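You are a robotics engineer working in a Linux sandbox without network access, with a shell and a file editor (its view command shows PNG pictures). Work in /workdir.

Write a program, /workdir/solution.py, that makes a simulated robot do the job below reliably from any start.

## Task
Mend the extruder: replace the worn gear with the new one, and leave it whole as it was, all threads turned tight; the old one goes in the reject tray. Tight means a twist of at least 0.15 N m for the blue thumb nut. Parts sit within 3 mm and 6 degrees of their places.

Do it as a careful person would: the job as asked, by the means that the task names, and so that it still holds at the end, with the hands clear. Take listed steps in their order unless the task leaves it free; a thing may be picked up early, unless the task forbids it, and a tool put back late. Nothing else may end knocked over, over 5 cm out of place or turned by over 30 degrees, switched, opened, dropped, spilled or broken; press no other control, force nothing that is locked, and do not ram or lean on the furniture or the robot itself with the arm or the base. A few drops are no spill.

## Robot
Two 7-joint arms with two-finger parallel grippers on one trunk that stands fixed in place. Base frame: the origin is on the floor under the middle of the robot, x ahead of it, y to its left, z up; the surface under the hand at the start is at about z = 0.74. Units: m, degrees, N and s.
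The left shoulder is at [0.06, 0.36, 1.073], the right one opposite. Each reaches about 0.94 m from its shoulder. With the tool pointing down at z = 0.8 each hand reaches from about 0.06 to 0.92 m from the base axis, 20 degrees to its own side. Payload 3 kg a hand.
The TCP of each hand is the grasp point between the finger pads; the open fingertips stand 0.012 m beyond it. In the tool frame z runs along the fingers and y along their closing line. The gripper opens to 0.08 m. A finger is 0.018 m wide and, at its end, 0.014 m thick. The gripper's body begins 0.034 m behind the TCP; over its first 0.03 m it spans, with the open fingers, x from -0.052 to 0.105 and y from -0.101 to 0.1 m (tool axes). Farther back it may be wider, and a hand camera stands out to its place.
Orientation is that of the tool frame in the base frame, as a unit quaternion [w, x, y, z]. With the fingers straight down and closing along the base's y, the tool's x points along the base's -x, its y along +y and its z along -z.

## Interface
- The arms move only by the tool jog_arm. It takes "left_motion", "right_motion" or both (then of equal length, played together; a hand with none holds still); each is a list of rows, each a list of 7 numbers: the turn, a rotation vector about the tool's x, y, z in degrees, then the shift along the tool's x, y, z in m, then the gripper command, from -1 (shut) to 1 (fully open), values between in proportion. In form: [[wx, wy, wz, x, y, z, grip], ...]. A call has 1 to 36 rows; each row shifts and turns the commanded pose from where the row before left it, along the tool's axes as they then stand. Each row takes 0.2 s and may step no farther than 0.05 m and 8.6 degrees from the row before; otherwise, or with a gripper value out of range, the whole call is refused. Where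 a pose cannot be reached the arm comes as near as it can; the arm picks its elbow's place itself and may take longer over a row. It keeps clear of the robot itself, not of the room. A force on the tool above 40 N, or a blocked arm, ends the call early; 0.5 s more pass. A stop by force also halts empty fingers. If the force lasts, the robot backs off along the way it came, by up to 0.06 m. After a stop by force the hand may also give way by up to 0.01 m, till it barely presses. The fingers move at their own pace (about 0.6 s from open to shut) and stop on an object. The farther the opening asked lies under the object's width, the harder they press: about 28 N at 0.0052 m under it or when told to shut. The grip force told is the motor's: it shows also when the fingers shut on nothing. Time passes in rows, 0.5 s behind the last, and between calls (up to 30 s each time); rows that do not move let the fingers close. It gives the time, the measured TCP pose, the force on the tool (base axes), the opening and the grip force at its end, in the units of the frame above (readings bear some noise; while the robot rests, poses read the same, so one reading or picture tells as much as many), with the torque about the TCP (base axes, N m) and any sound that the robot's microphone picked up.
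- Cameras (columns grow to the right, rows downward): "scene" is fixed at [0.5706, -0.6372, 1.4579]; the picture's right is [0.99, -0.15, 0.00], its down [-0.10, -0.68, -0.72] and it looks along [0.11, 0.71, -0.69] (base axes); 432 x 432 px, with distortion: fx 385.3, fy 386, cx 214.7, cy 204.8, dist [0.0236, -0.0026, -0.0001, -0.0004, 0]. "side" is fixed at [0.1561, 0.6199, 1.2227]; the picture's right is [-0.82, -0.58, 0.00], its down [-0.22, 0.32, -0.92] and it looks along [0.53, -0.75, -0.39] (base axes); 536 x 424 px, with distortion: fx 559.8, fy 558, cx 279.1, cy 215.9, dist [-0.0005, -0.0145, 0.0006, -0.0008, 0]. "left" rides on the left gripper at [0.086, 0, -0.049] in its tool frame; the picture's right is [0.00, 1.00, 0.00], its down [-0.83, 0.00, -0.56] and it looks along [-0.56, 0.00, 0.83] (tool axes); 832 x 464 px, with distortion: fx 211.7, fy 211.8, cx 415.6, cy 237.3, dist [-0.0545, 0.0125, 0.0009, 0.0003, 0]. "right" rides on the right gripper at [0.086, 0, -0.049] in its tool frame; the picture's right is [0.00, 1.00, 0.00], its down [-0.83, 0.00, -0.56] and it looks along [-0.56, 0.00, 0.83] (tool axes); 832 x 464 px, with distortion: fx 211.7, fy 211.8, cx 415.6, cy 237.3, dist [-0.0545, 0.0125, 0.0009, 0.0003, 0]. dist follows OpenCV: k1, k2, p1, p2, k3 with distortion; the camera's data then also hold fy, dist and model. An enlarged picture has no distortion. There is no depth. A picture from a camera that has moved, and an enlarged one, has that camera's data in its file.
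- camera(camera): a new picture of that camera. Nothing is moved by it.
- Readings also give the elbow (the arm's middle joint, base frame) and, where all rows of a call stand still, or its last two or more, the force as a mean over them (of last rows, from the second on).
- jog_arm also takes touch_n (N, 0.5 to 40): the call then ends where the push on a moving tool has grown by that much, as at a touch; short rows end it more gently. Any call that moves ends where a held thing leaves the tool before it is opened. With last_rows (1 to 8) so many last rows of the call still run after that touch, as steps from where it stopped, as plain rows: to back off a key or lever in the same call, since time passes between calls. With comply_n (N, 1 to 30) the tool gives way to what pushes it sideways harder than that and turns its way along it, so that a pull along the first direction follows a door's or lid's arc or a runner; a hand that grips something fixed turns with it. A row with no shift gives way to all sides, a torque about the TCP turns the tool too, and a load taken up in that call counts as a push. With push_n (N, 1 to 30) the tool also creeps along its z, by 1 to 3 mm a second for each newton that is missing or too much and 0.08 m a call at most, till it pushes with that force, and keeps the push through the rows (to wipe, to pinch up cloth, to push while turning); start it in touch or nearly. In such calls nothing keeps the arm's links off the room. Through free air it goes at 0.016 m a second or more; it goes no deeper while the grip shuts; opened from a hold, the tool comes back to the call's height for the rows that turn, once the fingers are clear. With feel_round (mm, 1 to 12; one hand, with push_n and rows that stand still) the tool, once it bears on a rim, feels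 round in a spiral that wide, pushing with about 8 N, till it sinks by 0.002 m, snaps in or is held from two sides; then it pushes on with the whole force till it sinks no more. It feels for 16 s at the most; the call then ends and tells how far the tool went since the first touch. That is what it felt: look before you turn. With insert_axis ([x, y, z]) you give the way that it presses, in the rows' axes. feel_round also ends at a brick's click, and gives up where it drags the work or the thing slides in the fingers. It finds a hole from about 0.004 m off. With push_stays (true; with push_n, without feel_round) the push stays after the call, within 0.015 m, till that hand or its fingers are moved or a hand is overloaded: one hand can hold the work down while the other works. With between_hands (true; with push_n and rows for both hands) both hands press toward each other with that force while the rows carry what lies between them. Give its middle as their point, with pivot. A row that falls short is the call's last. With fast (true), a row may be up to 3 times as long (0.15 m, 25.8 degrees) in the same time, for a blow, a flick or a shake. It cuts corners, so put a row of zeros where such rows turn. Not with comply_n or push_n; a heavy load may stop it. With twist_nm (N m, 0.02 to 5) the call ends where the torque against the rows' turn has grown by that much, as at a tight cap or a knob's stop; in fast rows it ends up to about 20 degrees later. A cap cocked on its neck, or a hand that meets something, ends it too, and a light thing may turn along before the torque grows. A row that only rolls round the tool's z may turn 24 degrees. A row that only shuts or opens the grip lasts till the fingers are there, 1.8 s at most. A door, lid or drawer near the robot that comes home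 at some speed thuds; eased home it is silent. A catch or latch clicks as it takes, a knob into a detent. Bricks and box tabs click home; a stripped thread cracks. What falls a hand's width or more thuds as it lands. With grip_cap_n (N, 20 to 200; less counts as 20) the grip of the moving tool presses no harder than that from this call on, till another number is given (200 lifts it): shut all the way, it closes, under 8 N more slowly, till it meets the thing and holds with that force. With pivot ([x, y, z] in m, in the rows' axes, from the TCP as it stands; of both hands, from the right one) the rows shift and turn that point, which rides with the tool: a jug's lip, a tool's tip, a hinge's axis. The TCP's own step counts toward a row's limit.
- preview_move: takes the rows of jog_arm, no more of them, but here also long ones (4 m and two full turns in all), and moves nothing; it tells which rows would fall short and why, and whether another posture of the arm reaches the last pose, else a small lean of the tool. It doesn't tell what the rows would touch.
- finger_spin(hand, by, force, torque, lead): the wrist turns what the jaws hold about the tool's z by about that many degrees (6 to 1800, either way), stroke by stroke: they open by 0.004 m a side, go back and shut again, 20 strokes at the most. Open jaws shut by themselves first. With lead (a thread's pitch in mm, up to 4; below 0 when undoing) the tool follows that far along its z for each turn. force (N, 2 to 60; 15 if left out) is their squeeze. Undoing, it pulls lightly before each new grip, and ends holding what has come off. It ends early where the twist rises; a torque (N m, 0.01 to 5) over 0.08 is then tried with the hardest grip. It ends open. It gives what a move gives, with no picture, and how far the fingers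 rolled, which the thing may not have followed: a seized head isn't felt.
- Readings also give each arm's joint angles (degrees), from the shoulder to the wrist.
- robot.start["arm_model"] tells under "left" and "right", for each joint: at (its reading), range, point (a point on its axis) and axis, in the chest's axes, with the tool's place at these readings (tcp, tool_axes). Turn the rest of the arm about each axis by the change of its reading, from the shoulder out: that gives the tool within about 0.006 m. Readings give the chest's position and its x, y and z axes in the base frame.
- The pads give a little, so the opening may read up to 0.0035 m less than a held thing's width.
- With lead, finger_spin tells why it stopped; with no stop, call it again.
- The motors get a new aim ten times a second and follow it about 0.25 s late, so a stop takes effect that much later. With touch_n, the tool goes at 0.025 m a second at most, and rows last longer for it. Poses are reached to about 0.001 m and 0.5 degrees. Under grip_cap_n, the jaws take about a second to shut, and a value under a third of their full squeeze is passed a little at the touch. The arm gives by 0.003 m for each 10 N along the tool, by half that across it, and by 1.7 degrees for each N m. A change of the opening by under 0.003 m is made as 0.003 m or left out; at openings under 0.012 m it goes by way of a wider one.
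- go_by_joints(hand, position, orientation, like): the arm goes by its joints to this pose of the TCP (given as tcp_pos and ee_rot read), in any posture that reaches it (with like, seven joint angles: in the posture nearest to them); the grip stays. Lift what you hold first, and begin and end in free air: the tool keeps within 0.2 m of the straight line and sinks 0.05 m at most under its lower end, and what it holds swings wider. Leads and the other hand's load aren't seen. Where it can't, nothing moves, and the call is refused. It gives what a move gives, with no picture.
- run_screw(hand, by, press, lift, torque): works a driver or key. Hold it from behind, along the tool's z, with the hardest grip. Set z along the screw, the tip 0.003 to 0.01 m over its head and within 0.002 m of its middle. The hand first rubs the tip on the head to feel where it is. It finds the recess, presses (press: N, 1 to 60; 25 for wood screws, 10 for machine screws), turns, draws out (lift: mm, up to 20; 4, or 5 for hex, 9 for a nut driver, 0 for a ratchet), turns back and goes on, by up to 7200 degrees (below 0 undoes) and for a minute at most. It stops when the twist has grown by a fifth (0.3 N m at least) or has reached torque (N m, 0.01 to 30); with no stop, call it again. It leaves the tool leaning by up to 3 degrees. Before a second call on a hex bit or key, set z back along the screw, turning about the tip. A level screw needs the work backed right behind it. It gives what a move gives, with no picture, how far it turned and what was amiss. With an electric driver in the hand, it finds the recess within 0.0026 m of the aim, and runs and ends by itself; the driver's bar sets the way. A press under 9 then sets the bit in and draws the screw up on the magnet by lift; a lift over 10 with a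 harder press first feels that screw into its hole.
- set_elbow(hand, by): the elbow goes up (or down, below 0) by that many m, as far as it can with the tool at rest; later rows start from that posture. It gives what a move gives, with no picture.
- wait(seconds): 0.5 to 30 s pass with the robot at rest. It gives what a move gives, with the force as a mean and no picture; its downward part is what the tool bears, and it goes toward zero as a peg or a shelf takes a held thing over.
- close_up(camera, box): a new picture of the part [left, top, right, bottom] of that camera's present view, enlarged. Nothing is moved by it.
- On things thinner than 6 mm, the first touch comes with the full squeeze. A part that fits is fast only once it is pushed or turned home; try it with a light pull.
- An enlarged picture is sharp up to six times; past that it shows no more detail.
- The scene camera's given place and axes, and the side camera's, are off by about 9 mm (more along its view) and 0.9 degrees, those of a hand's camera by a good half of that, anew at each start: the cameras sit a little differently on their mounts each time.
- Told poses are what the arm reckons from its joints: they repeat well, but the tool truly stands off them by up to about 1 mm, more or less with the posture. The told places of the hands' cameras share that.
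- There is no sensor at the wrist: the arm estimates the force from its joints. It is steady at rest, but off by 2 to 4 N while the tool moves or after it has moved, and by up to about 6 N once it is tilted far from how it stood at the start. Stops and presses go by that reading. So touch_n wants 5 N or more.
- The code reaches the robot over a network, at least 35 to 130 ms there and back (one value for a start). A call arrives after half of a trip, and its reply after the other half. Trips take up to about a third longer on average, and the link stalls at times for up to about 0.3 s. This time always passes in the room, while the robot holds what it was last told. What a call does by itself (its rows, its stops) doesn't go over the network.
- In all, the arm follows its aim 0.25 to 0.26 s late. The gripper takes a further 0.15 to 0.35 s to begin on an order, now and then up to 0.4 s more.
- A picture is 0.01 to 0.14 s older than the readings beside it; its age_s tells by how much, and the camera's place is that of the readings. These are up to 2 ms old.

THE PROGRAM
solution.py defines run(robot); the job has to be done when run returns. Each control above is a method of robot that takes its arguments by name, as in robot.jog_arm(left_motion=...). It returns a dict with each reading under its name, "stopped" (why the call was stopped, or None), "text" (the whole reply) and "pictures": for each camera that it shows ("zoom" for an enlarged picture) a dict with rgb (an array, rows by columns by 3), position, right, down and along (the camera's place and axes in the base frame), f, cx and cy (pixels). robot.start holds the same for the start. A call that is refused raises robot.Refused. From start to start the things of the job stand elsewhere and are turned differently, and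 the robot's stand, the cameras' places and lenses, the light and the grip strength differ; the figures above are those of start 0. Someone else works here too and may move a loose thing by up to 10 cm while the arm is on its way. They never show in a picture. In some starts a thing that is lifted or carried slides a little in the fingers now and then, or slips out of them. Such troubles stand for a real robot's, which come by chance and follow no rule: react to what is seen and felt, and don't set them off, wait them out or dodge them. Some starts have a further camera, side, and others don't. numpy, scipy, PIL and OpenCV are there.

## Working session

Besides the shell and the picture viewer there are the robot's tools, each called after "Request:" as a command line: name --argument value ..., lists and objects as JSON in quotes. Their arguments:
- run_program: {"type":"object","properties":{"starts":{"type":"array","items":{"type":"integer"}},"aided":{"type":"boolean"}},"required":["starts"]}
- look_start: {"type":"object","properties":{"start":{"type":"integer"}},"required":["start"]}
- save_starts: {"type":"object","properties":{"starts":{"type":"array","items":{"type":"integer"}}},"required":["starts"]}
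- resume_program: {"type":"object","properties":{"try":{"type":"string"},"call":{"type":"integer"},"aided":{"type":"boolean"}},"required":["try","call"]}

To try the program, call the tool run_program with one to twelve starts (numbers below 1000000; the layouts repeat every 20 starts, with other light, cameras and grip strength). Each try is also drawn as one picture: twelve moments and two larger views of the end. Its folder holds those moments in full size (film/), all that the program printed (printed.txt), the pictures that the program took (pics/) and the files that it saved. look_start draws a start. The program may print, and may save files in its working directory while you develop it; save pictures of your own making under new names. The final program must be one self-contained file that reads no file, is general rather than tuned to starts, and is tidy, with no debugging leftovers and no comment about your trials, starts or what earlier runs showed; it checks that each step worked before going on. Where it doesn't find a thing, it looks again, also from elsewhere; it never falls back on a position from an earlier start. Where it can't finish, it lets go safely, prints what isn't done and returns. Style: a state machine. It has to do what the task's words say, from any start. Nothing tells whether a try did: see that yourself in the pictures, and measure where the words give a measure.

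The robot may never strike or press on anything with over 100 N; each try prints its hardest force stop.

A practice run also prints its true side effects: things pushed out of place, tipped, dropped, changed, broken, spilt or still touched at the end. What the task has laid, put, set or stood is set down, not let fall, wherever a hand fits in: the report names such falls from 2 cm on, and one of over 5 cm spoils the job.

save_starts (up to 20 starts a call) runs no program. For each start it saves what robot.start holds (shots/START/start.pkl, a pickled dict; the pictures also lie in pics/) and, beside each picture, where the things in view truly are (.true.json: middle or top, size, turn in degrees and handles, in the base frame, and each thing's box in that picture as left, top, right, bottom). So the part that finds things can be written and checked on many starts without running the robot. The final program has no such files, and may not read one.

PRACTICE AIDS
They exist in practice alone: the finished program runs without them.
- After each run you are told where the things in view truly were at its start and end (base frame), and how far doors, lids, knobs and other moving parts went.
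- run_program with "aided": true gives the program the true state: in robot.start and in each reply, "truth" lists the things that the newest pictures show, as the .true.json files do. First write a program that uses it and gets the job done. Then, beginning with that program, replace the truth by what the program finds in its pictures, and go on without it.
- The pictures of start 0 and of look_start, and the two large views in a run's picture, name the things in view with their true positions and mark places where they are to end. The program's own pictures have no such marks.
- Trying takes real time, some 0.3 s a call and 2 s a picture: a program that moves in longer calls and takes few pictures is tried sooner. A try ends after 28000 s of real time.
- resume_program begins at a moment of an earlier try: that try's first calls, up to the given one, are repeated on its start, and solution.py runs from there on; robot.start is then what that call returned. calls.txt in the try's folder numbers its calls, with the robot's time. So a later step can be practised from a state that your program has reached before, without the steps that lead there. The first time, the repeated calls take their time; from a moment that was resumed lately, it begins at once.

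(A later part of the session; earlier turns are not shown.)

```bash
cd /workdir && ls && ls src src_015 && cat build.sh && wc -l src/*.py && cat src/0_*.py src/1_geom.py
```

```text
__pycache__
build.sh
bundle.py
dev.py
ds.py
ex1.py
ex2.py
ex3.py
geom_old.py
lg.sh
lib0.py
mont.py
my
pics
pmodel.py
rp.py
runs
shots
sm.py
solution.py
src
src_015
start0
t1.py
t2.py
t3.py
t4.py
t5.py
tr.py
u1.py
u2.py
u3.py
u4.py
v1.py
v2.py
v3.py
src:
1_geom.py
2_hand.py
3_bench.py
4_job.py
9_debug.py
geom.py
x_drop.py
x_drop2.py

src_015:
1_geom.py
2_hand.py
3_bench.py
4_job.py
9_debug.py
geom.py
x_drop.py
#!/bin/bash
cd /workdir
if [ "$1" = final ]; then cat src/[1-4]_*.py > solution.py; else cat src/[1-4]_*.py src/9_debug.py $2 > solution.py; fi
python3 -m py_compile solution.py && wc -l solution.py
  445 src/1_geom.py
  202 src/2_hand.py
  200 src/3_bench.py
  671 src/4_job.py
  139 src/9_debug.py
  265 src/geom.py
   31 src/x_drop.py
   48 src/x_drop2.py
 2001 total
"""Replace the worn gear of an extruder and leave the extruder whole.

The hand cameras are calibrated on the fingers and the extruder. Things are found by laying the outlines of
simple solid models on the edges in the pictures. A state machine moves one part at a time and checks each move.
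"""
from enum import Enum, auto
from functools import lru_cache

import cv2
import numpy as np
from scipy.spatial.transform import Rotation

MM = 1e-3
TABLE = 0.74  # about the height of the table top


# ---------------------------------------------------------------- poses

def unit(v):
    return v / np.maximum(np.linalg.norm(v, axis=-1, keepdims=True), 1e-12)


def pose(shift=(0, 0, 0), turn=(0, 0, 0)):
    """A 4 x 4 transform from a shift and a rotation vector in degrees."""
    m = np.eye(4)
    m[:3, :3] = cv2.Rodrigues(np.radians(np.asarray(turn, float)))[0]
    m[:3, 3] = shift
    return m


def upright(position, yaw):
    return pose(position, (0, 0, yaw))


def raised(m, height):
    return pose((0, 0, height)) @ m


def nudged(m, x):
    """The pose shifted by x[:3] and turned by x[3:], in its own axes."""
    return m @ pose(x[:3], x[3:])


def apply(m, points):
    return np.asarray(points) @ m[:3, :3].T + m[:3, 3]


def inverse(m):
    out = np.eye(4)
    out[:3, :3] = m[:3, :3].T
    out[:3, 3] = -m[:3, 3] @ m[:3, :3]
    return out


def turn_of(m):
    return Rotation.from_matrix(m[:3, :3]).as_rotvec(degrees=True)


def heading(m):
    return np.degrees(np.arctan2(m[1, 0] - m[0, 1], m[0, 0] + m[1, 1]))


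def tilt(m):
    return np.degrees(np.arccos(np.clip(m[2, 2], -1, 1)))


def pitch_of(m):
    """The part of the tilt that is about the y axis."""
    return np.degrees(np.arctan2(m[0, 2], m[2, 2]))


def leaned(m, angle):
    return m @ pose(turn=(0, angle, 0))


def apart(a, b):
    return np.linalg.norm(a[:3, 3] - b[:3, 3])


def is_near(a, b, distance, degrees):
    return apart(a, b) < distance and np.linalg.norm(turn_of(inverse(a) @ b)) < degrees


def wrap(angle, about=0, period=360):
    """The equivalent of the angle that is nearest to another."""
    return about + (angle - about + period / 2) % period - period / 2


def steps(limit, pitch):
    count = int(limit / pitch + 1e-6)
    return np.arange(-count, count + 1) * pitch


def grid(xs, ys, zs=(0,)):
    return np.stack(np.meshgrid(xs, ys, zs, indexing='ij'), -1).reshape(-1, 3).astype(float)


def square(limit, pitch):
    """Level shifts of up to a limit, pitch apart."""
    return grid(steps(limit, pitch), steps(limit, pitch))


# ---------------------------------------------------------------- solids

# A tint is a mix of R, G and B that is higher on a solid than beside it.
RED, BLUE, YELLOW = (1, -0.5, -0.5), (-0.9, -0.1, 1), (0.7, 0.3, -1)
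LIGHT, DARK, ANY = (0.4, 0.4, 0.4), (-0.4, -0.4, -0.4), (0, 0, 0)
BULK = (ANY, 0)  # the look of a solid that hides and obstructs but is not looked for


class Solid:
    """A convex solid, given as a stack of polygons (mm), with points spread along its edges."""

    def __init__(self, rings, tint=ANY, weight=1.0):
        rings = np.asarray(rings, float) * MM
        ahead = np.roll(rings, -1, axis=1)
        along = ahead - rings
        sides = unit(np.cross(along[:-1] + along[1:], np.diff(rings, axis=0)))
        caps = unit(np.cross(along[[0, -1], 0], along[[0, -1], 1])) * [[-1], [1]]
        faces = np.concatenate([[caps[0] + 0 * rings[0]], sides, [caps[1] + 0 * rings[0]]])
        start, end, one, two = (np.concatenate([a.reshape(-1, 3), b.reshape(-1, 3)]) for a, b in (
            (rings, rings[:-1]), (ahead, rings[1:]), (faces[:-1], sides), (faces[1:], np.roll(sides, 1, axis=1))))
        counts = np.maximum(1, np.round(np.linalg.norm(end - start, axis=1) / (1.7 * MM))).astype(int)
        edge = np.repeat(np.arange(len(counts)), counts if weight else 0)
        share = (np.arange(len(edge)) - np.searchsorted(edge, edge) + 0.5) / counts[edge]
        self.points = start[edge] + share[:, None] * (end - start)[edge]
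        self.tangents, self.one, self.two = unit(end - start)[edge], one[edge], two[edge]
        self.tints = np.tile(np.array(tint, float), (len(edge), 1))
        self.weights = np.full(len(edge), weight, float)
        self.corners = rings.reshape(-1, 3)
        normals = np.concatenate([caps, sides.reshape(-1, 3)])
        self.planes = np.column_stack([normals, -(normals @ self.corners.T).max(axis=1)])


def rectangle(x, y, z):
    """x and y are ranges; a single number stands for plus and minus that."""
    (x0, x1), (y0, y1) = ((-v, v) if np.isscalar(v) else sorted(v) for v in (x, y))
    return [(x0, y0, z), (x1, y0, z), (x1, y1, z), (x0, y1, z)]


def box(x, y, z, *look):
    return Solid([rectangle(x, y, level) for level in z], *look)


def lathe(profile, *look, x=0, facets=24):
    """A round solid from its (radius, height) pairs."""
    angles = np.arange(facets) * 2 * np.pi / facets
    circle = np.column_stack([np.cos(angles), np.sin(angles), 0 * angles]) * (1 + (np.pi / facets) ** 2 / 2)
    return Solid([circle * radius + [x, 0, height] for radius, height in profile], *look)


def disc(radius, height, *look, **layout):
    """A round mark, or the mouth of a hole, on a top or bottom face."""
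    return lathe([(radius, height - 0.01), (radius, height + 0.01)], *look, **layout)


class Shape:
    """A rigid thing made of convex solids."""

    def __init__(self, *solids):
        self.solids = solids
        for name in ('points', 'tangents', 'one', 'two', 'tints', 'weights', 'corners', 'planes'):
            setattr(self, name, np.concatenate([getattr(s, name) for s in solids]))
        self.first_planes = np.cumsum([0] + [len(s.planes) for s in solids[:-1]])
        self.skin = np.concatenate([self.corners, self.points[::3]])

    def hides(self, points, eye, margin):
        """Which of the points lie behind or in the shape, grown by margin, as seen from the eye."""
        near = self.planes[:, :3] @ points.T + self.planes[:, 3:] - margin
        far = (self.planes[:, :3] @ eye + self.planes[:, 3] - margin)[:, None]
        crossing = near / np.where(near == far, 1e-12, near - far)
        enter = np.maximum.reduceat(np.where(near > 0, np.where(far > 0, 2, crossing), 0), self.first_planes)
        leave = np.minimum.reduceat(np.where(far > 0, crossing, 1), self.first_planes)
        return (enter < leave).any(axis=0)

    def distance(self, points):
        """About how far each point is from the shape; below 0 inside."""
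        heights = self.planes[:, :3] @ points.T + self.planes[:, 3:]
        return np.maximum.reduceat(heights, self.first_planes).min(axis=0)

    def bottom(self, at):
        """The height of the lowest point of the shape at a pose."""
        return apply(at, self.corners)[:, 2].min()


def gap(one, one_at, two, two_at):
    """About the distance between two placed shapes; below 0 where they overlap."""
    between = inverse(one_at) @ two_at
    return min(one.distance(apply(between, two.skin)).min(), two.distance(apply(inverse(between), one.skin)).min())


# ---------------------------------------------------------------- the things' shapes (mm)

# The origin of the extruder, the tray and the board is at the level of the board's top; x is their long axis.
STUD = 46
EXTRUDER = Shape(
    box(69.8, 44.8, (0, 8.7), DARK, 0.5), box(21, 21, (8.7, 49), *BULK), box(57.6, 22.9, (49, 54), RED),
    lathe([(3.75, 54), (3.75, 101.9), (2.55, 103.1)], ANY, 2, facets=16),
    *[lathe([(7, 54), (7, 78)], *BULK, x=x, facets=12) for x in (STUD, -STUD)],
    *[lathe([(2.95, 78), (2.95, 90.6), (1.95, 91.6)], x=x, facets=12) for x in (STUD, -STUD)])
PLATE_TOP, COVER_TOP = 54 * MM, 86 * MM
TRAY_FLOOR, BOARD_THICKNESS = 4 * MM, 8 * MM
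TRAY = Shape(box(47.5, 38.3, (0, TRAY_FLOOR / MM), *BULK),
             *[box((s * 45.5, s * 49.6), 39.9, (0, 24.3), ANY) for s in (1, -1)],
             *[box(49.6, (s * 36, s * 39.9), (0, 24.3), ANY) for s in (1, -1)])
TRAY_OUTLINE = Shape(Solid([rectangle(47.5, 38.3, 1.3), rectangle(49.6, 39.9, 24.3)], RED))
BOARD = Shape(box(370, 145, (-BOARD_THICKNESS / MM, 0), *BULK))
BOARD_OUTLINE = Shape(box(370, 145, (-1, 0), BLUE))

# The origin of a part is its middle.
NEW_GEAR = Shape(lathe([(8.3, -7.85), (9.5, -6.6), (9.5, -1.5)], YELLOW),
                 lathe([(9, -1.5), (9, 7.25), (8.4, 7.85)], YELLOW), *[disc(4.1, z, ANY, 0.5) for z in (7.85, -7.85)])
WORN_GEAR = Shape(lathe([(9.5, -7.5), (9.5, -0.6)], BLUE), lathe([(9, -0.6), (9, 7.6), (8.5, 8.3)]),
                  *[disc(5, z, DARK, 0.5) for z in (8.3, -7.5)])
BEARING = Shape(lathe([(10.4, -3.5), (10.8, -3.1), (10.8, 3.35), (10.4, 3.75)]),
                disc(9.2, 3.75, DARK), disc(6.2, 3.77, LIGHT))
COVER = Shape(box(57.9, 17.85, (-4, 3.8)), disc(4.7, 3.8, facets=16),
              *[disc(3.6, 3.8, x=x, facets=16) for x in (STUD, -STUD)])
NUT = Shape(lathe([(7.2, -7), (11.8, -4), (11.8, 6), (9.7, 7.2)], BLUE, 0.5), disc(5.9, 7.2, YELLOW, 2),
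            disc(7.2, -7, LIGHT), disc(3.3, -7.02, DARK))
WHEEL = Shape(lathe([(8.2, -7), (14.9, -4.8), (14.4, 5.9), (13.4, 7)], YELLOW), disc(4.3, -7, DARK, 2))
UPSIDE_DOWN = pose(turn=(0, 180, 0))

# A hand's frame is the tool's, turned so that z points up from the TCP and the camera is towards -x.
TOOL = np.diag([-1.0, 1.0, -1.0, 1.0])
FINGERTIP = 12 * MM


def finger_bulk(opening):
    half = opening / 2 / MM
    return [solid for s in (1, -1) for solid in (
        box(9, (s * half, s * (half + 14)), (-FINGERTIP / MM, 6), *BULK),
        Solid([rectangle(9, (s * (half + 8), s * (half + 16)), 6),
               rectangle(9, (s * (half + 24), s * (half + 36)), 34)], *BULK))]


@lru_cache(maxsize=None)
def hand_bulk(opening):
    """The room that a hand and its wrist take up."""
    return Shape(*finger_bulk(opening), box((-105, 52), 101, (34, 120)), box((-60, 52), 60, (120, 270)))


@lru_cache(maxsize=None)
def hand_outline(opening):
    """What the camera sees of its own hand: the dark pads, the fingers behind them and the palm."""
    half = opening / 2 / MM
    pads = [solid for s in (1, -1) for solid in (
        box(8.57, (s * (half + 1), s * (half + 9.39)), (-9.25, 6.09), DARK),
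        box(9.07, (s * (half - 0.3), s * (half + 2.5)), (-9.75, 6.59), *BULK),
        box(8.47, (s * (half + 9.39), s * (half + 14)), (-9.25, 6.09), *BULK))]
    return Shape(*pads, *finger_bulk(opening)[1::2], box(32, 101, (34, 90), *BULK))


# ---------------------------------------------------------------- finding outlines in pictures

class View:
    """An undistorted picture, and the hand that took it as it then stood."""

    def __init__(self, picture, hand):
        self.rgb = np.asarray(picture['rgb'], np.float32)
        self.f, self.centre = picture['f'], np.array([picture['cx'], picture['cy']])
        self.size = np.array(self.rgb.shape[1::-1])
        self.hand, self.hand_pose, self.fingers = hand, hand.pose, hand_outline(round(hand.opening, 4))
        self.softened = {}

    @property
    def camera(self):
        return self.hand_pose @ self.hand.mount

    def pixels(self, points):
        """Where points, given in the camera's frame, fall in the picture."""
        return self.f * points[..., :2] / np.maximum(points[..., 2:], 1e-3) + self.centre

    def shows(self, pixels):
        return ((pixels > 3) & (pixels < self.size - 4)).all(axis=-1)

    def soft(self, width):
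        if width not in self.softened:
            self.softened[width] = cv2.GaussianBlur(self.rgb, (0, 0), width)
        return self.softened[width]

    def colours(self, points):
        """The colours at points of the base frame."""
        return sample(self.soft(0.75), self.pixels(apply(inverse(self.camera), points))[None])[0]

    def ripple(self, at, radius, height):
        """How much the brightness varies from tooth to gap on the near side of a ring round a part."""
        eye = apply(inverse(at), self.camera[:3, 3])
        angles = np.arctan2(eye[1], eye[0]) + np.radians(steps(60, 1.5))
        ring = np.column_stack([radius * np.cos(angles), radius * np.sin(angles), height + 0 * angles])
        levels = np.log(self.colours(apply(at, ring)).sum(axis=1) + 30)
        return np.median(abs(levels[10:] - 2 * levels[5:-5] + levels[:-10]))

    def arrange(self, shape, at, others, camera=None):
        """A placed shape and the placed shapes that may hide it, in the camera's frame."""
        back = inverse(self.camera if camera is None else camera)
        blockers = list(others) + ([] if shape is self.fingers else [(self.fingers, self.hand_pose)])
        return self, shape, back @ at, [(other, back @ where) for other, where in blockers]


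def sample(image, pixels):
    return cv2.remap(image, pixels.astype(np.float32), None, cv2.INTER_LINEAR, borderMode=cv2.BORDER_REPLICATE)


def outline(view, shape, seen, blockers):
    """The points of a shape's outline that the view shows, their outward normals in the picture, and their weights.

    The weights add up to 1, or to less where much of the outline is out of sight.
    """
    eye = inverse(seen)[:3, 3]
    rays = eye - shape.points
    index = np.flatnonzero((rays * shape.one).sum(1) * (rays * shape.two).sum(1) < 0)
    index = index[~shape.hides(shape.points[index], eye, -0.05 * MM)]
    whole = shape.weights[index].sum()
    points = apply(seen, shape.points[index])
    keep = view.shows(view.pixels(points)) & (points[:, 2] > 0.02)
    for other, where in blockers:
        back = inverse(where)
        keep[keep] = ~other.hides(apply(back, points[keep]), back[:3, 3], 0.5 * MM)
    index = index[keep]
    normals = np.cross(shape.tangents[index], rays[index])
    normals *= np.sign((normals * (shape.one + shape.two)[index]).sum(1))[:, None]
    weights = shape.weights[index]
    return index, unit((normals @ seen[:3, :3].T)[:, :2]), weights / max(weights.sum(), 0.5 * whole, 1)


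def falloff(change, tints, leniency=0.0):
    """How much each tint falls in a change of colour; without a tint, how large the change is."""
    size = 0.6 * np.linalg.norm(change, axis=-1)
    tinted = np.maximum(-np.einsum('nkc,nc->nk', change, tints), leniency * size)
    return np.where(tints.any(axis=1)[:, None], tinted, size)


class Match:
    """The edges in a picture that lie within reach (m) of a shape's outline."""

    def __init__(self, view, shape, seen, blockers, reach):
        index, self.normals, self.shares = outline(view, shape, seen, blockers)
        self.view, self.points, self.weights = view, shape.points[index], shape.weights[index]
        placed = apply(seen, self.points)
        pixels, self.scale = view.pixels(placed), placed[:, 2] / view.f
        self.edges, self.clarity = pixels, 0 * self.weights
        if len(index) == 0:
            return
        span = np.maximum(reach / self.scale, 2.0)[:, None]
        offsets = steps(span.max() + 4, 1)
        line = pixels[:, None] + offsets[:, None] * self.normals[:, None]
        along = self.normals[:, None, ::-1] * [1.3, -1.3]
        colours = sum(sample(view.rgb, line + k * along) for k in (-1, 0, 1)) / 3
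        slopes = cv2.filter2D(colours, -1, np.array([[-1, -3, -4, 0, 4, 3, 1]]) / 26)
        fall = falloff(slopes, shape.tints[index], 0.2)
        peaks = (fall >= np.roll(fall, 1, 1)) & (fall > np.roll(fall, -1, 1)) & (abs(offsets) <= span + 0.5)
        contrast = fall / (colours.mean(axis=2) + 30)
        merit = np.sqrt(np.clip(contrast, 0, 0.1)) * peaks * np.exp(-(offsets / span) ** 2)
        rows, best = np.arange(len(index)), merit.argmax(axis=1).clip(1, len(offsets) - 2)
        before, top, after = (fall[rows, best + k] for k in (-1, 0, 1))
        fraction = np.clip((after - before) / np.maximum(2 * (2 * top - before - after), 1e-6), -1, 1)
        self.edges = pixels + (offsets[best] + fraction)[:, None] * self.normals
        self.clarity = np.clip((contrast[rows, best] - 0.006) / 0.02, 0, 1) * (merit[rows, best] > 0)

    def misses(self, seen):
        """How far (m) the edges lie outside the outline at this pose."""
        return ((self.edges - self.view.pixels(apply(seen, self.points))) * self.normals).sum(1) * self.scale

    def support(self, seen):
        """The share of the outline that lies on an edge."""
        close = abs(self.misses(seen)) < 0.5 * MM + 0.7 * self.scale
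        return self.shares @ (self.clarity * close)


def adjust(layout, spread, reach):
    """Find the parameters that lay outlines on the edges within reach of them.

    layout(x) lists arranged shapes; spread tells about how far each parameter may stray from 0.
    Gives the parameters and the support of each outline.
    """
    spread = np.asarray(spread, float)
    free = np.flatnonzero(spread)
    x = np.zeros(len(spread))

    def misses(values):
        return np.concatenate([m.misses(item[2]) for m, item in zip(matches, layout(values))])

    for span in (reach, 0.7 * reach, 0.5 * reach, 1 * MM, 0.7 * MM):
        matches = [Match(*item, span) for item in layout(x)]
        miss = misses(x)
        slopes = np.column_stack([(misses(x + 1e-4 * np.diag(spread)[i]) - miss) / 1e-4 for i in free])
        trust = np.concatenate([m.weights * m.clarity / (0.6 * MM + m.scale) ** 2 for m in matches])
        blur = np.concatenate([0.15 * MM + 0.3 * m.scale for m in matches])
        step = np.zeros(len(free))
        for slack in span * np.array([1, 0.5, 0.3, 0.3]):
            weighted = slopes.T * trust / (1 + ((miss + slopes @ step) / (blur + slack)) ** 2) ** 2
            step = -np.linalg.solve(weighted @ slopes + np.eye(len(free)), weighted @ miss + x[free] / spread[free])
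        x[free] += step * spread[free]
    return x, [m.support(item[2]) for m, item in zip(matches, layout(x))]


def refine(views, shape, at, others, spread, reach=2.5 * MM, frame=np.eye(4)):
    """The pose near a given one that fits the views best, and its mean support.

    spread is that of the shifts along the frame's axes and of the turns about them.
    """
    arranged = [view.arrange(shape, at, others) for view in views]
    own_axes = np.kron(np.eye(2), at[:3, :3].T @ frame[:3, :3])
    x, supports = adjust(lambda x: [(v, s, nudged(seen, own_axes @ x), b) for v, s, seen, b in arranged], spread, reach)
    return nudged(at, own_axes @ x), np.mean(supports)


def scores(view, shape, seen, blockers, shifts, pitch):
    """How well an outline fits when moved by each of the shifts (camera's axes), which lie pitch apart."""
    index, normals, shares = outline(view, shape, seen, blockers)
    if len(index) == 0:
        return np.zeros(len(shifts))
    stride = 1 + len(index) // 100
    index, normals, shares = index[::stride], normals[::stride], shares[::stride] * stride
    points = apply(seen, shape.points[index])
    width = max(0.75, round(2 * pitch * view.f / points[:, 2].mean()) / 4)
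    soft, pixels = view.soft(width), view.pixels(points[:, None] + shifts)
    across = normals[:, None] * width
    along = across[..., ::-1] * [1, -1]
    inner, outer = sample(soft, pixels - across), sample(soft, pixels + across)
    askew = 0.3 * np.linalg.norm(sample(soft, pixels + along) - sample(soft, pixels - along), axis=-1)
    contrast = (falloff(outer - inner, shape.tints[index]) - askew) / ((inner + outer).mean(axis=2) / 2 + 30)
    return shares @ (np.clip(contrast / 0.12, 0, 1) * view.shows(pixels))


def search(view, members, starts, shifts, pitch, others=()):
    """For each start, the best of the shifts (base axes); as (score, pose), best first.

    members is a shape, or lists shapes with their poses in a common frame.
    """
    members = [(members, np.eye(4))] if isinstance(members, Shape) else members
    found, moves = [], shifts @ view.camera[:3, :3]
    for start in starts:
        placed = [(shape, start @ local) for shape, local in members]
        total = np.mean([scores(*view.arrange(*item, [p for p in placed if p is not item] + list(others)), moves, pitch)
                         for item in placed], axis=0)
        found.append((total.max(), pose(shifts[total.argmax()]) @ start))
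    return sorted(found, key=lambda item: -item[0])


def search_around(view, shape, starts, radius, pitch):
    """The same over a wide level area, tile by tile."""
    tiles = [pose(centre) @ start for centre in square(radius + 0.029, 0.06) for start in starts]
    return search(view, shape, tiles, square(0.03, pitch), pitch)cat: 'src/0_*.py': No such file or directory
```

```bash
cd /workdir && cat src/2_hand.py src/3_bench.py
```

```text
# ---------------------------------------------------------------- hands

class Mishap(Exception):
    """A step went wrong in a way that another attempt may mend."""


class OutOfReach(Mishap):
    """The arm does not get to a pose."""


class GiveUp(Exception):
    """The job can't be finished."""


def split(m):
    """A hand's pose as its yaw and its lean, a rotation vector in the axes that the yaw leaves."""
    yaw = heading(m)
    return yaw, turn_of(pose(turn=(0, 0, -yaw)) @ m)


class Hand:
    """One arm with its gripper and camera."""

    TRAVEL, CARRY, CAREFUL, CREEP = 0.04, 0.025, 0.005, 0.002  # m for each row of 0.2 s
    WIDE_OPEN = 0.08

    def __init__(self, robot, side, yaws, home_yaw):
        self.robot, self.side, self.yaws, self.home_yaw = robot, side, yaws, home_yaw
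        self.reading = robot.start
        self.asked = self.WIDE_OPEN
        self.load = None
        self.calibrated = False
        self.easy_posture = self.read('joint angles')
        self.shoulder = np.add(robot.start['chest position'], robot.start['arm_model'][side]['point'][0])
        picture = robot.start['pictures'][side]
        camera = np.eye(4)
        camera[:3] = np.column_stack([picture[key] for key in ('right', 'down', 'along', 'position')])
        camera[:3, :3] = Rotation.from_matrix(camera[:3, :3]).as_matrix()
        self.mount = inverse(self.pose) @ camera
        self.lens = np.array([[picture['f'], 0, picture['cx']], [0, picture['f'], picture['cy']], [0, 0, 1]])
        self.distortion = np.array(picture.get('dist', [0] * 5), float)
        self.picture_size = np.array(np.shape(picture['rgb'])[1::-1])

    def read(self, name):
        return np.array(self.reading[f'{self.side}_{name}'], float)

    @property
    def pose(self):
        m = pose(self.read('tcp_pos'))
        m[:3, :3] = Rotation.from_quat(np.roll(self.read('ee_rot'), -1)).as_matrix()
        return m @ TOOL

    @property
    def position(self):
        return self.read('tcp_pos')

    @property
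    def opening(self):
        return float(self.read('opening'))

    @property
    def push(self):
        """The upward force on the hand."""
        return self.read('wrist_force')[2]

    @property
    def twist(self):
        """The torque on the hand about the vertical."""
        return self.read('moment')[2]

    @property
    def contorted(self):
        """Whether the upper arm has rolled so far that the wrist is short of room to turn."""
        return abs(self.read('joint angles')[2]) > 45

    def unwound(self, yaw):
        return wrap(yaw, np.mean(self.yaws))

    @property
    def yaw(self):
        return self.unwound(heading(self.pose))

    def can_turn_to(self, yaw):
        return self.yaws[0] <= self.unwound(yaw) <= self.yaws[1]

    def is_at(self, target, tolerance, degrees):
        return is_near(self.pose, target, tolerance, degrees)

    def within_reach(self, at):
        """The nearest pose to this one at which the arm is neither stretched nor folded."""
        out = (at[:3, 3] - self.shoulder) * [1, 1, 0]
        return pose(unit(out) * np.clip(np.linalg.norm(out), 0.34, 0.76) - out) @ at

    def heard(self, sound):
        return any('heard' in line and sound in line for line in self.reading['text'].splitlines())

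    def row(self, step=np.eye(4)):
        """The row for a step in the hand's own axes."""
        step = TOOL @ step @ TOOL
        return [float(v) for v in (*turn_of(step), *step[:3, 3], 2 * self.asked / self.WIDE_OPEN - 1)]

    def play(self, rows, **options):
        """Run rows. Tells whether a stop that the options ask for ended them."""
        for first in range(0, len(rows), 36):
            try:
                self.reading = self.robot.jog_arm(**{f'{self.side}_motion': rows[first:first + 36]}, **options)
            except self.robot.Refused as refusal:
                raise Mishap(f'a move was refused: {refusal}')
            stopped = self.reading['stopped']
            if self.load and ('left the tool' in (stopped or '') or self.opening < 0.25 * self.load.width):
                part, self.load = self.load, None
                part.lose()
                raise Mishap(f'the {part.name} slipped from the fingers')
            if stopped and not options:
                raise Mishap(f'the {self.side} hand was {stopped}')
            if stopped:
                return True
        return False

    def path(self, target, pace):
        start = self.pose
        (yaw0, lean0), (yaw1, lean1) = split(start), split(target)
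        a = np.array([*start[:3, 3], self.unwound(yaw0), *lean0])
        b = np.array([*target[:3, 3], self.unwound(yaw1), *lean1])
        count = int(max(apart(start, target) / pace, np.linalg.norm((b - a)[3:]) / 7.5)) + 1
        poses = [upright(v[:3], v[3]) @ pose(turn=v[4:]) for v in np.linspace(a, b, count + 1)]
        return [self.row(inverse(here) @ there) for here, there in zip(poses, poses[1:])]

    def go(self, target, pace=None):
        """Go straight to a pose through free air."""
        pace = pace or (self.CARRY if self.load else self.TRAVEL)
        for slowing in (1, 2, 4):
            self.play(self.path(target, pace / slowing) + [self.row()])
            if self.is_at(target, 6 * MM, 4):
                return
        raise OutOfReach(f'the {self.side} hand does not get to its aim')

    def reach(self, target, tolerance=0.4 * MM, degrees=0.5):
        """Take out what is left of the error after a move."""
        for _ in range(3):
            if self.is_at(target, tolerance, degrees):
                return
            self.go(target, self.CAREFUL)
        if not self.is_at(target, 2 * MM, 2):
            raise OutOfReach(f'the {self.side} hand does not get to its aim')

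    def feel(self, target, force=8, pace=CAREFUL):
        """Go slowly to a pose. Tells whether a touch ended the move before."""
        return self.play(self.path(target, pace), touch_n=force)

    def approach(self, target):
        """Go slowly to a pose that should be free."""
        if self.feel(target, 10):
            raise Mishap(f'the {self.side} hand met something on its way')

    def shift(self, height, pace=CREEP):
        """Move the hand's aim up or down, whatever it bears on."""
        count = int(np.ceil(abs(height) / pace))
        self.play([self.row(pose(self.pose[2, :3] * height / count))] * count)

    def straighten(self):
        """Take up an easy posture at the same place, which has to be well up in free air."""
        try:
            self.reading = self.robot.go_by_joints(hand=self.side, position=self.position.tolist(),
                                                   orientation=[0, 0, 1, 0], like=self.easy_posture.tolist())
        except self.robot.Refused as refusal:
            print(f'The {self.side} arm keeps its posture: {refusal}')

    def grip(self, opening):
        self.asked = min(opening, self.WIDE_OPEN)
        self.play([self.row()])

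    def holds(self, part):
        return -4 * MM < self.opening - part.width < 2 * MM

    def close_on(self, part):
        self.grip(0)
        if not self.holds(part):
            raise Mishap(f'the fingers did not close on the {part.name}')

    def rolling(self, angle, climb=0.0, about=(0, 0, 0)):
        """Rows that turn the hand about its z through a point of its own, and raise it meanwhile."""
        count = max(1, int(np.ceil(abs(angle) / 24)))
        step = upright(about, angle / count) @ pose(self.pose[2, :3] * climb / count - about)
        return [[0.0, 0.0, float(-angle / count)] + self.row(step)[3:]] * count

    def look(self, points=None, margin=0.01):
        """A picture of the whole view, or one enlarged to take in the points (base frame) and a margin."""
        low, high = np.zeros(2), self.picture_size
        if points is not None:
            seen = apply(inverse(self.pose @ self.mount), points)
            seen[:, 2] = np.maximum(seen[:, 2], 0.4 * np.linalg.norm(seen, axis=1))
            pixels = cv2.projectPoints(seen, np.zeros(3), np.zeros(3), self.lens, self.distortion)[0][:, 0]
            border = margin * self.lens[0, 0] / seen[:, 2].mean()
            low, high = np.clip([pixels.min(0) - border, pixels.max(0) + border], 0, self.picture_size)
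            half = np.maximum((high - low) / 2, self.picture_size / 12)
            middle = np.clip((low + high) / 2, half, self.picture_size - half)
            low, high = middle - half, middle + half
        reply = self.robot.close_up(camera=self.side, box=[int(round(v)) for v in (*low, *high)])
        return View(reply['pictures']['zoom'], self)


# ---------------------------------------------------------------- what is known about the bench

class Thing:
    """A shape at a pose, which may ride on another thing or on a hand."""

    def __init__(self, name, shape):
        self.name, self.shape = name, shape
        self.carrier, self.local, self.known = None, np.eye(4), False

    @property
    def pose(self):
        return self.local if self.carrier is None else self.carrier.pose @ self.local

    @property
    def position(self):
        return self.pose[:3, 3]

    def put(self, at, carrier=None):
        self.carrier, self.local, self.known = carrier, at if carrier is None else inverse(carrier.pose) @ at, True

    def lose(self):
        self.put(self.pose)
        self.known = False

    def corners(self):
        return apply(self.pose, self.shape.corners)


class Part(Thing):
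    """A part of the extruder. Lengths are in mm: its width in the fingers and its height, how far over its middle
    the TCP holds it, the middle's place on the extruder, and the height of the top of the pin that it goes on.
    """

    def __init__(self, name, shape, width, height, hold, seat, pin_top, fixing=None, yaw=0, period=30, flat=False):
        super().__init__(name, shape)
        self.width, self.height, self.hold = width * MM, height * MM, hold * MM
        self.seat = upright(np.array(seat) * MM, yaw)
        self.entry = (pin_top + height / 2 - seat[2]) * MM  # the height over the seat at which it meets the pin
        self.fixing = fixing
        self.period = period  # turns by this angle leave its outline as it is
        self.round = period < 180
        self.flat = flat  # it is the same either way up, and does not stay on its edge
        self.clear_opening = self.width + 0.014
        self.room = hand_bulk(self.clear_opening)  # what the hand takes up as it comes for the part

    def ways_to_lie(self):
        if not self.round:
            return [upright((0, 0, 0), yaw) for yaw in range(0, 180, 6)]
        toppled = [UPSIDE_DOWN] + [leaned(upright((0, 0, 0), yaw), 90) for yaw in range(0, 360, 45)]
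        return [np.eye(4)] + ([] if self.flat else toppled)

    def resting(self, at, floor):
        """The pose moved up or down till the part rests on a floor."""
        return raised(at, floor - self.shape.bottom(at))

    def release_pose(self, local, point, yaw, lean):
        """The hand's pose at a yaw and a lean that has the part over a point, and it or the hand down at its level."""
        hold = leaned(upright((0, 0, 0), yaw), lean)
        bottom = min(self.shape.bottom(hold @ local), self.room.bottom(hold))
        return pose(point - [*(hold @ local)[:2, 3], bottom]) @ hold


class Bench:
    """The things on the board, where they were last seen, and where the board was seen to be bare."""

    CELL = 2 * MM

    def __init__(self):
        self.extruder, self.tray, self.board = Thing('extruder', EXTRUDER), Thing('tray', TRAY), Thing('board', BOARD)
        self.worn_gear = Part('worn gear', WORN_GEAR, 18, 16, 12.5, (0, 0, 62), 103)
        self.new_gear = Part('new gear', NEW_GEAR, 18, 16, 12.5, (0, 0, 62), 103)
        self.bearing = Part('bearing', BEARING, 22, 7, 9.5, (0, 0, 73.5), 103, flat=True)
        self.cover = Part('cover', COVER, 36, 8, 9, (0, 0, 82), 103, period=180, flat=True)
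        self.nuts = [Part('thumb nut', NUT, 24, 14, 7.5, (x, 0, 93), 91.3, 'thread') for x in (-STUD, STUD)]
        self.wheel = Part('feed wheel', WHEEL, 30, 14, 6, (0, 0, 100), 103, 'push fit', yaw=15)
        self.fitted = [self.worn_gear, self.bearing, self.cover, *self.nuts, self.wheel]
        for part in self.fitted:
            part.put(part.seat, self.extruder)
        self.parts = self.fitted + [self.new_gear]
        xs, ys = (steps(half, self.CELL) for half in BOARD.corners.max(axis=0)[:2])
        self.cells = grid(xs, ys).reshape(len(xs), len(ys), 3)
        self.bare = np.zeros(self.cells.shape[:2], bool)
        self.cluttered = self.bare.copy()

    @property
    def level(self):
        """The height of the board's top."""
        return self.extruder.position[2] if self.extruder.known else TABLE + BOARD_THICKNESS

    def placed(self, *skipped):
        """The shapes and poses of the things on the board, but for some."""
        return [(t.shape, t.pose) for t in (self.extruder, self.tray, *self.parts) if t.known and t not in skipped]

    def assembly(self):
        return [self.extruder] + [part for part in self.parts if part.known and part.carrier is self.extruder]

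    def assembly_members(self):
        """The shapes that show of the extruder, with their poses in its frame."""
        parts = self.assembly()[1:]
        if self.cover in parts:
            parts = [part for part in parts if part.seat[2, 3] >= self.cover.seat[2, 3]]
        return [(EXTRUDER, np.eye(4))] + [(part.shape, part.local) for part in parts]

    def is_in_tray(self, part):
        offset = apply(inverse(self.tray.pose), part.position)
        return part.known and part.carrier is None and (abs(offset) < TRAY.corners.max(axis=0)).all()

    def settled(self, part, at):
        """The nearest pose in which a loose part lies steadily on the level face under it."""
        plumb = at[:3, 3] - np.outer(np.arange(0, 0.1, 0.5 * MM), (0, 0, 1))
        floor = self.level - BOARD_THICKNESS
        for shape, where in self.placed(part) + [(BOARD, self.board.pose)]:
            floor = plumb[shape.distance(apply(inverse(where), plumb)) < 0.25 * MM, 2].max(initial=floor)
        angle = 0 if part.flat else 90 * round(tilt(at) / 90)
        yaw = np.degrees(np.arctan2(at[1, 2], at[0, 2])) if angle == 90 else heading(at)
        return part.resting(leaned(upright(at[:3, 3], yaw), angle), floor)

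    def note_clutter(self, view):
        """Note where a view shows bare board, and where it shows sharp edges that belong to no known thing."""
        back = inverse(view.camera)
        seen = apply(back @ self.board.pose, self.cells)
        pixels, per_mm = view.pixels(seen), MM * view.f / (view.camera[2, 3] - self.level)
        covered = np.zeros(view.rgb.shape[:2], np.uint8)
        for shape, at in self.placed() + [(view.fingers, view.hand_pose)]:
            for solid in shape.solids:
                corners = apply(back @ at, solid.corners)
                corners = view.pixels(corners[corners[:, 2] > 0.002]).astype(np.int32)
                if len(corners) > 2:
                    cv2.fillConvexPoly(covered, cv2.convexHull(corners), 255)
        sharp = abs(np.log((view.soft(1.0) + 20) / (view.soft(2.5) + 20))).mean(axis=2) > 0.04
        sharp = cv2.morphologyEx(sharp.astype(np.uint8) * 255, cv2.MORPH_OPEN, np.ones((2, 2), np.uint8))
        covered, sharp = (sample(cv2.dilate(mask, np.ones((2 * int(by * per_mm) + 3,) * 2, np.uint8)), pixels) > 0
                          for mask, by in ((covered, 4), (sharp, 1)))
        fresh = view.shows(pixels) & ~covered & (seen[..., 2] > 0.02) & (np.linalg.norm(seen, axis=-1) < 0.36)
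        self.bare[fresh], self.cluttered[fresh] = ~sharp[fresh], sharp[fresh]

    def under(self, shape, at, margin):
        """The board's cells that a placed shape stands on or comes low over."""
        points = apply(inverse(at) @ self.board.pose, self.cells + [0, 0, 6 * MM])
        near = np.linalg.norm(points, axis=-1) < np.linalg.norm(shape.corners, axis=1).max() + 2 * margin
        near[near] = shape.distance(points[near]) < margin
        return near

    def footprint(self, part, at, hold, margin):
        """The board's cells that a part at a pose and the hand round it need."""
        return self.under(part.shape, at, margin) | self.under(part.room, hold, margin)

    def clearance(self, part, hold):
        """How near the hand comes to a known thing on its way down to hold a part."""
        near = [(shape, at) for shape, at in self.placed(part) if apart(at, hold) < 0.35]
        return min([1] + [gap(part.room, raised(hold, lift), *item) for item in near for lift in (0, 0.02, 0.04)])

    def overhang(self, hand_pose):
        """How far the hand juts out over the board's far edge, behind which other things stand."""
        across = self.board.pose[:3, 1] * np.sign(self.board.pose[0, 1])
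        corners = apply(hand_pose, hand_bulk(Hand.WIDE_OPEN).corners) - self.board.position
        return max(0.0, (corners @ across).max() - BOARD.corners[:, 1].max())

    def has_room(self, part, hold, margin):
        """Whether the held part and the hand have bare board at this pose of the hand."""
        needed = self.footprint(part, hold @ part.local, hold, margin)
        return self.bare[needed].all() and self.clearance(part, hold) > margin

    def parking_pose(self, part, hand):
        """The hand's pose for setting the held part down near the extruder, as upright as the hand can lean it.

        Where the board allows it, this leaves room to take up the other parts and to set the cover down.
        """
        taken = ~self.bare
        for other in self.parts:
            if other.known and other.carrier is None:
                taken |= self.footprint(other, other.pose, raised(other.pose, other.hold), 0.005)
        if self.cover.carrier is self.extruder:
            local = pose((0, 0, -self.cover.hold))
            reserved = self.pose_among(taken, self.cover, local, 0, hand, farthest=True)
            if reserved is not None:
                taken |= self.footprint(self.cover, reserved @ local, reserved, 0.005)
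        lean = np.clip(-pitch_of(part.local), *RELEASE_LEANS)
        poses = (self.pose_among(cells, part, part.local, share * lean, hand)
                 for share in (1, 0.7, 0) for cells in (taken, ~self.bare))
        return next((hold for hold in poses if hold is not None), None)

    def pose_among(self, taken, part, local, lean, hand, farthest=False):
        """The hand's pose for setting a part down on its own side of the extruder, clear of the taken cells."""
        yaw = wrap(heading(self.board.pose), hand.home_yaw, 180) + heading(part.seat)
        middle = part.release_pose(local, self.board.position, yaw, lean)
        needed = self.footprint(part, middle @ local, middle, 0.007).astype(np.float32)
        rim = min(taken.shape) // 2
        crowded = cv2.filter2D(np.pad(taken, rim, constant_values=True).astype(np.float32), -1, needed)
        spots = apply(self.board.pose, self.cells[::3, ::3][crowded[rim:-rim:3, rim:-rim:3] < 0.5])
        x, y, _ = (spots - self.extruder.position).T
        cramped = np.maximum(0, 0.44 - np.linalg.norm((spots - hand.shoulder)[:, :2], axis=1))
        for i in np.argsort((-1 if farthest else 1) * abs(y) + 0.2 * abs(x) + cramped):
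            hold = pose(spots[i] - self.board.position) @ middle
            if y[i] * np.sign(hand.shoulder[1]) > 0.125 and self.overhang(hold) < 0.02 \
                    and self.clearance(part, hold) > 0.01:
                return hold
        return None
```

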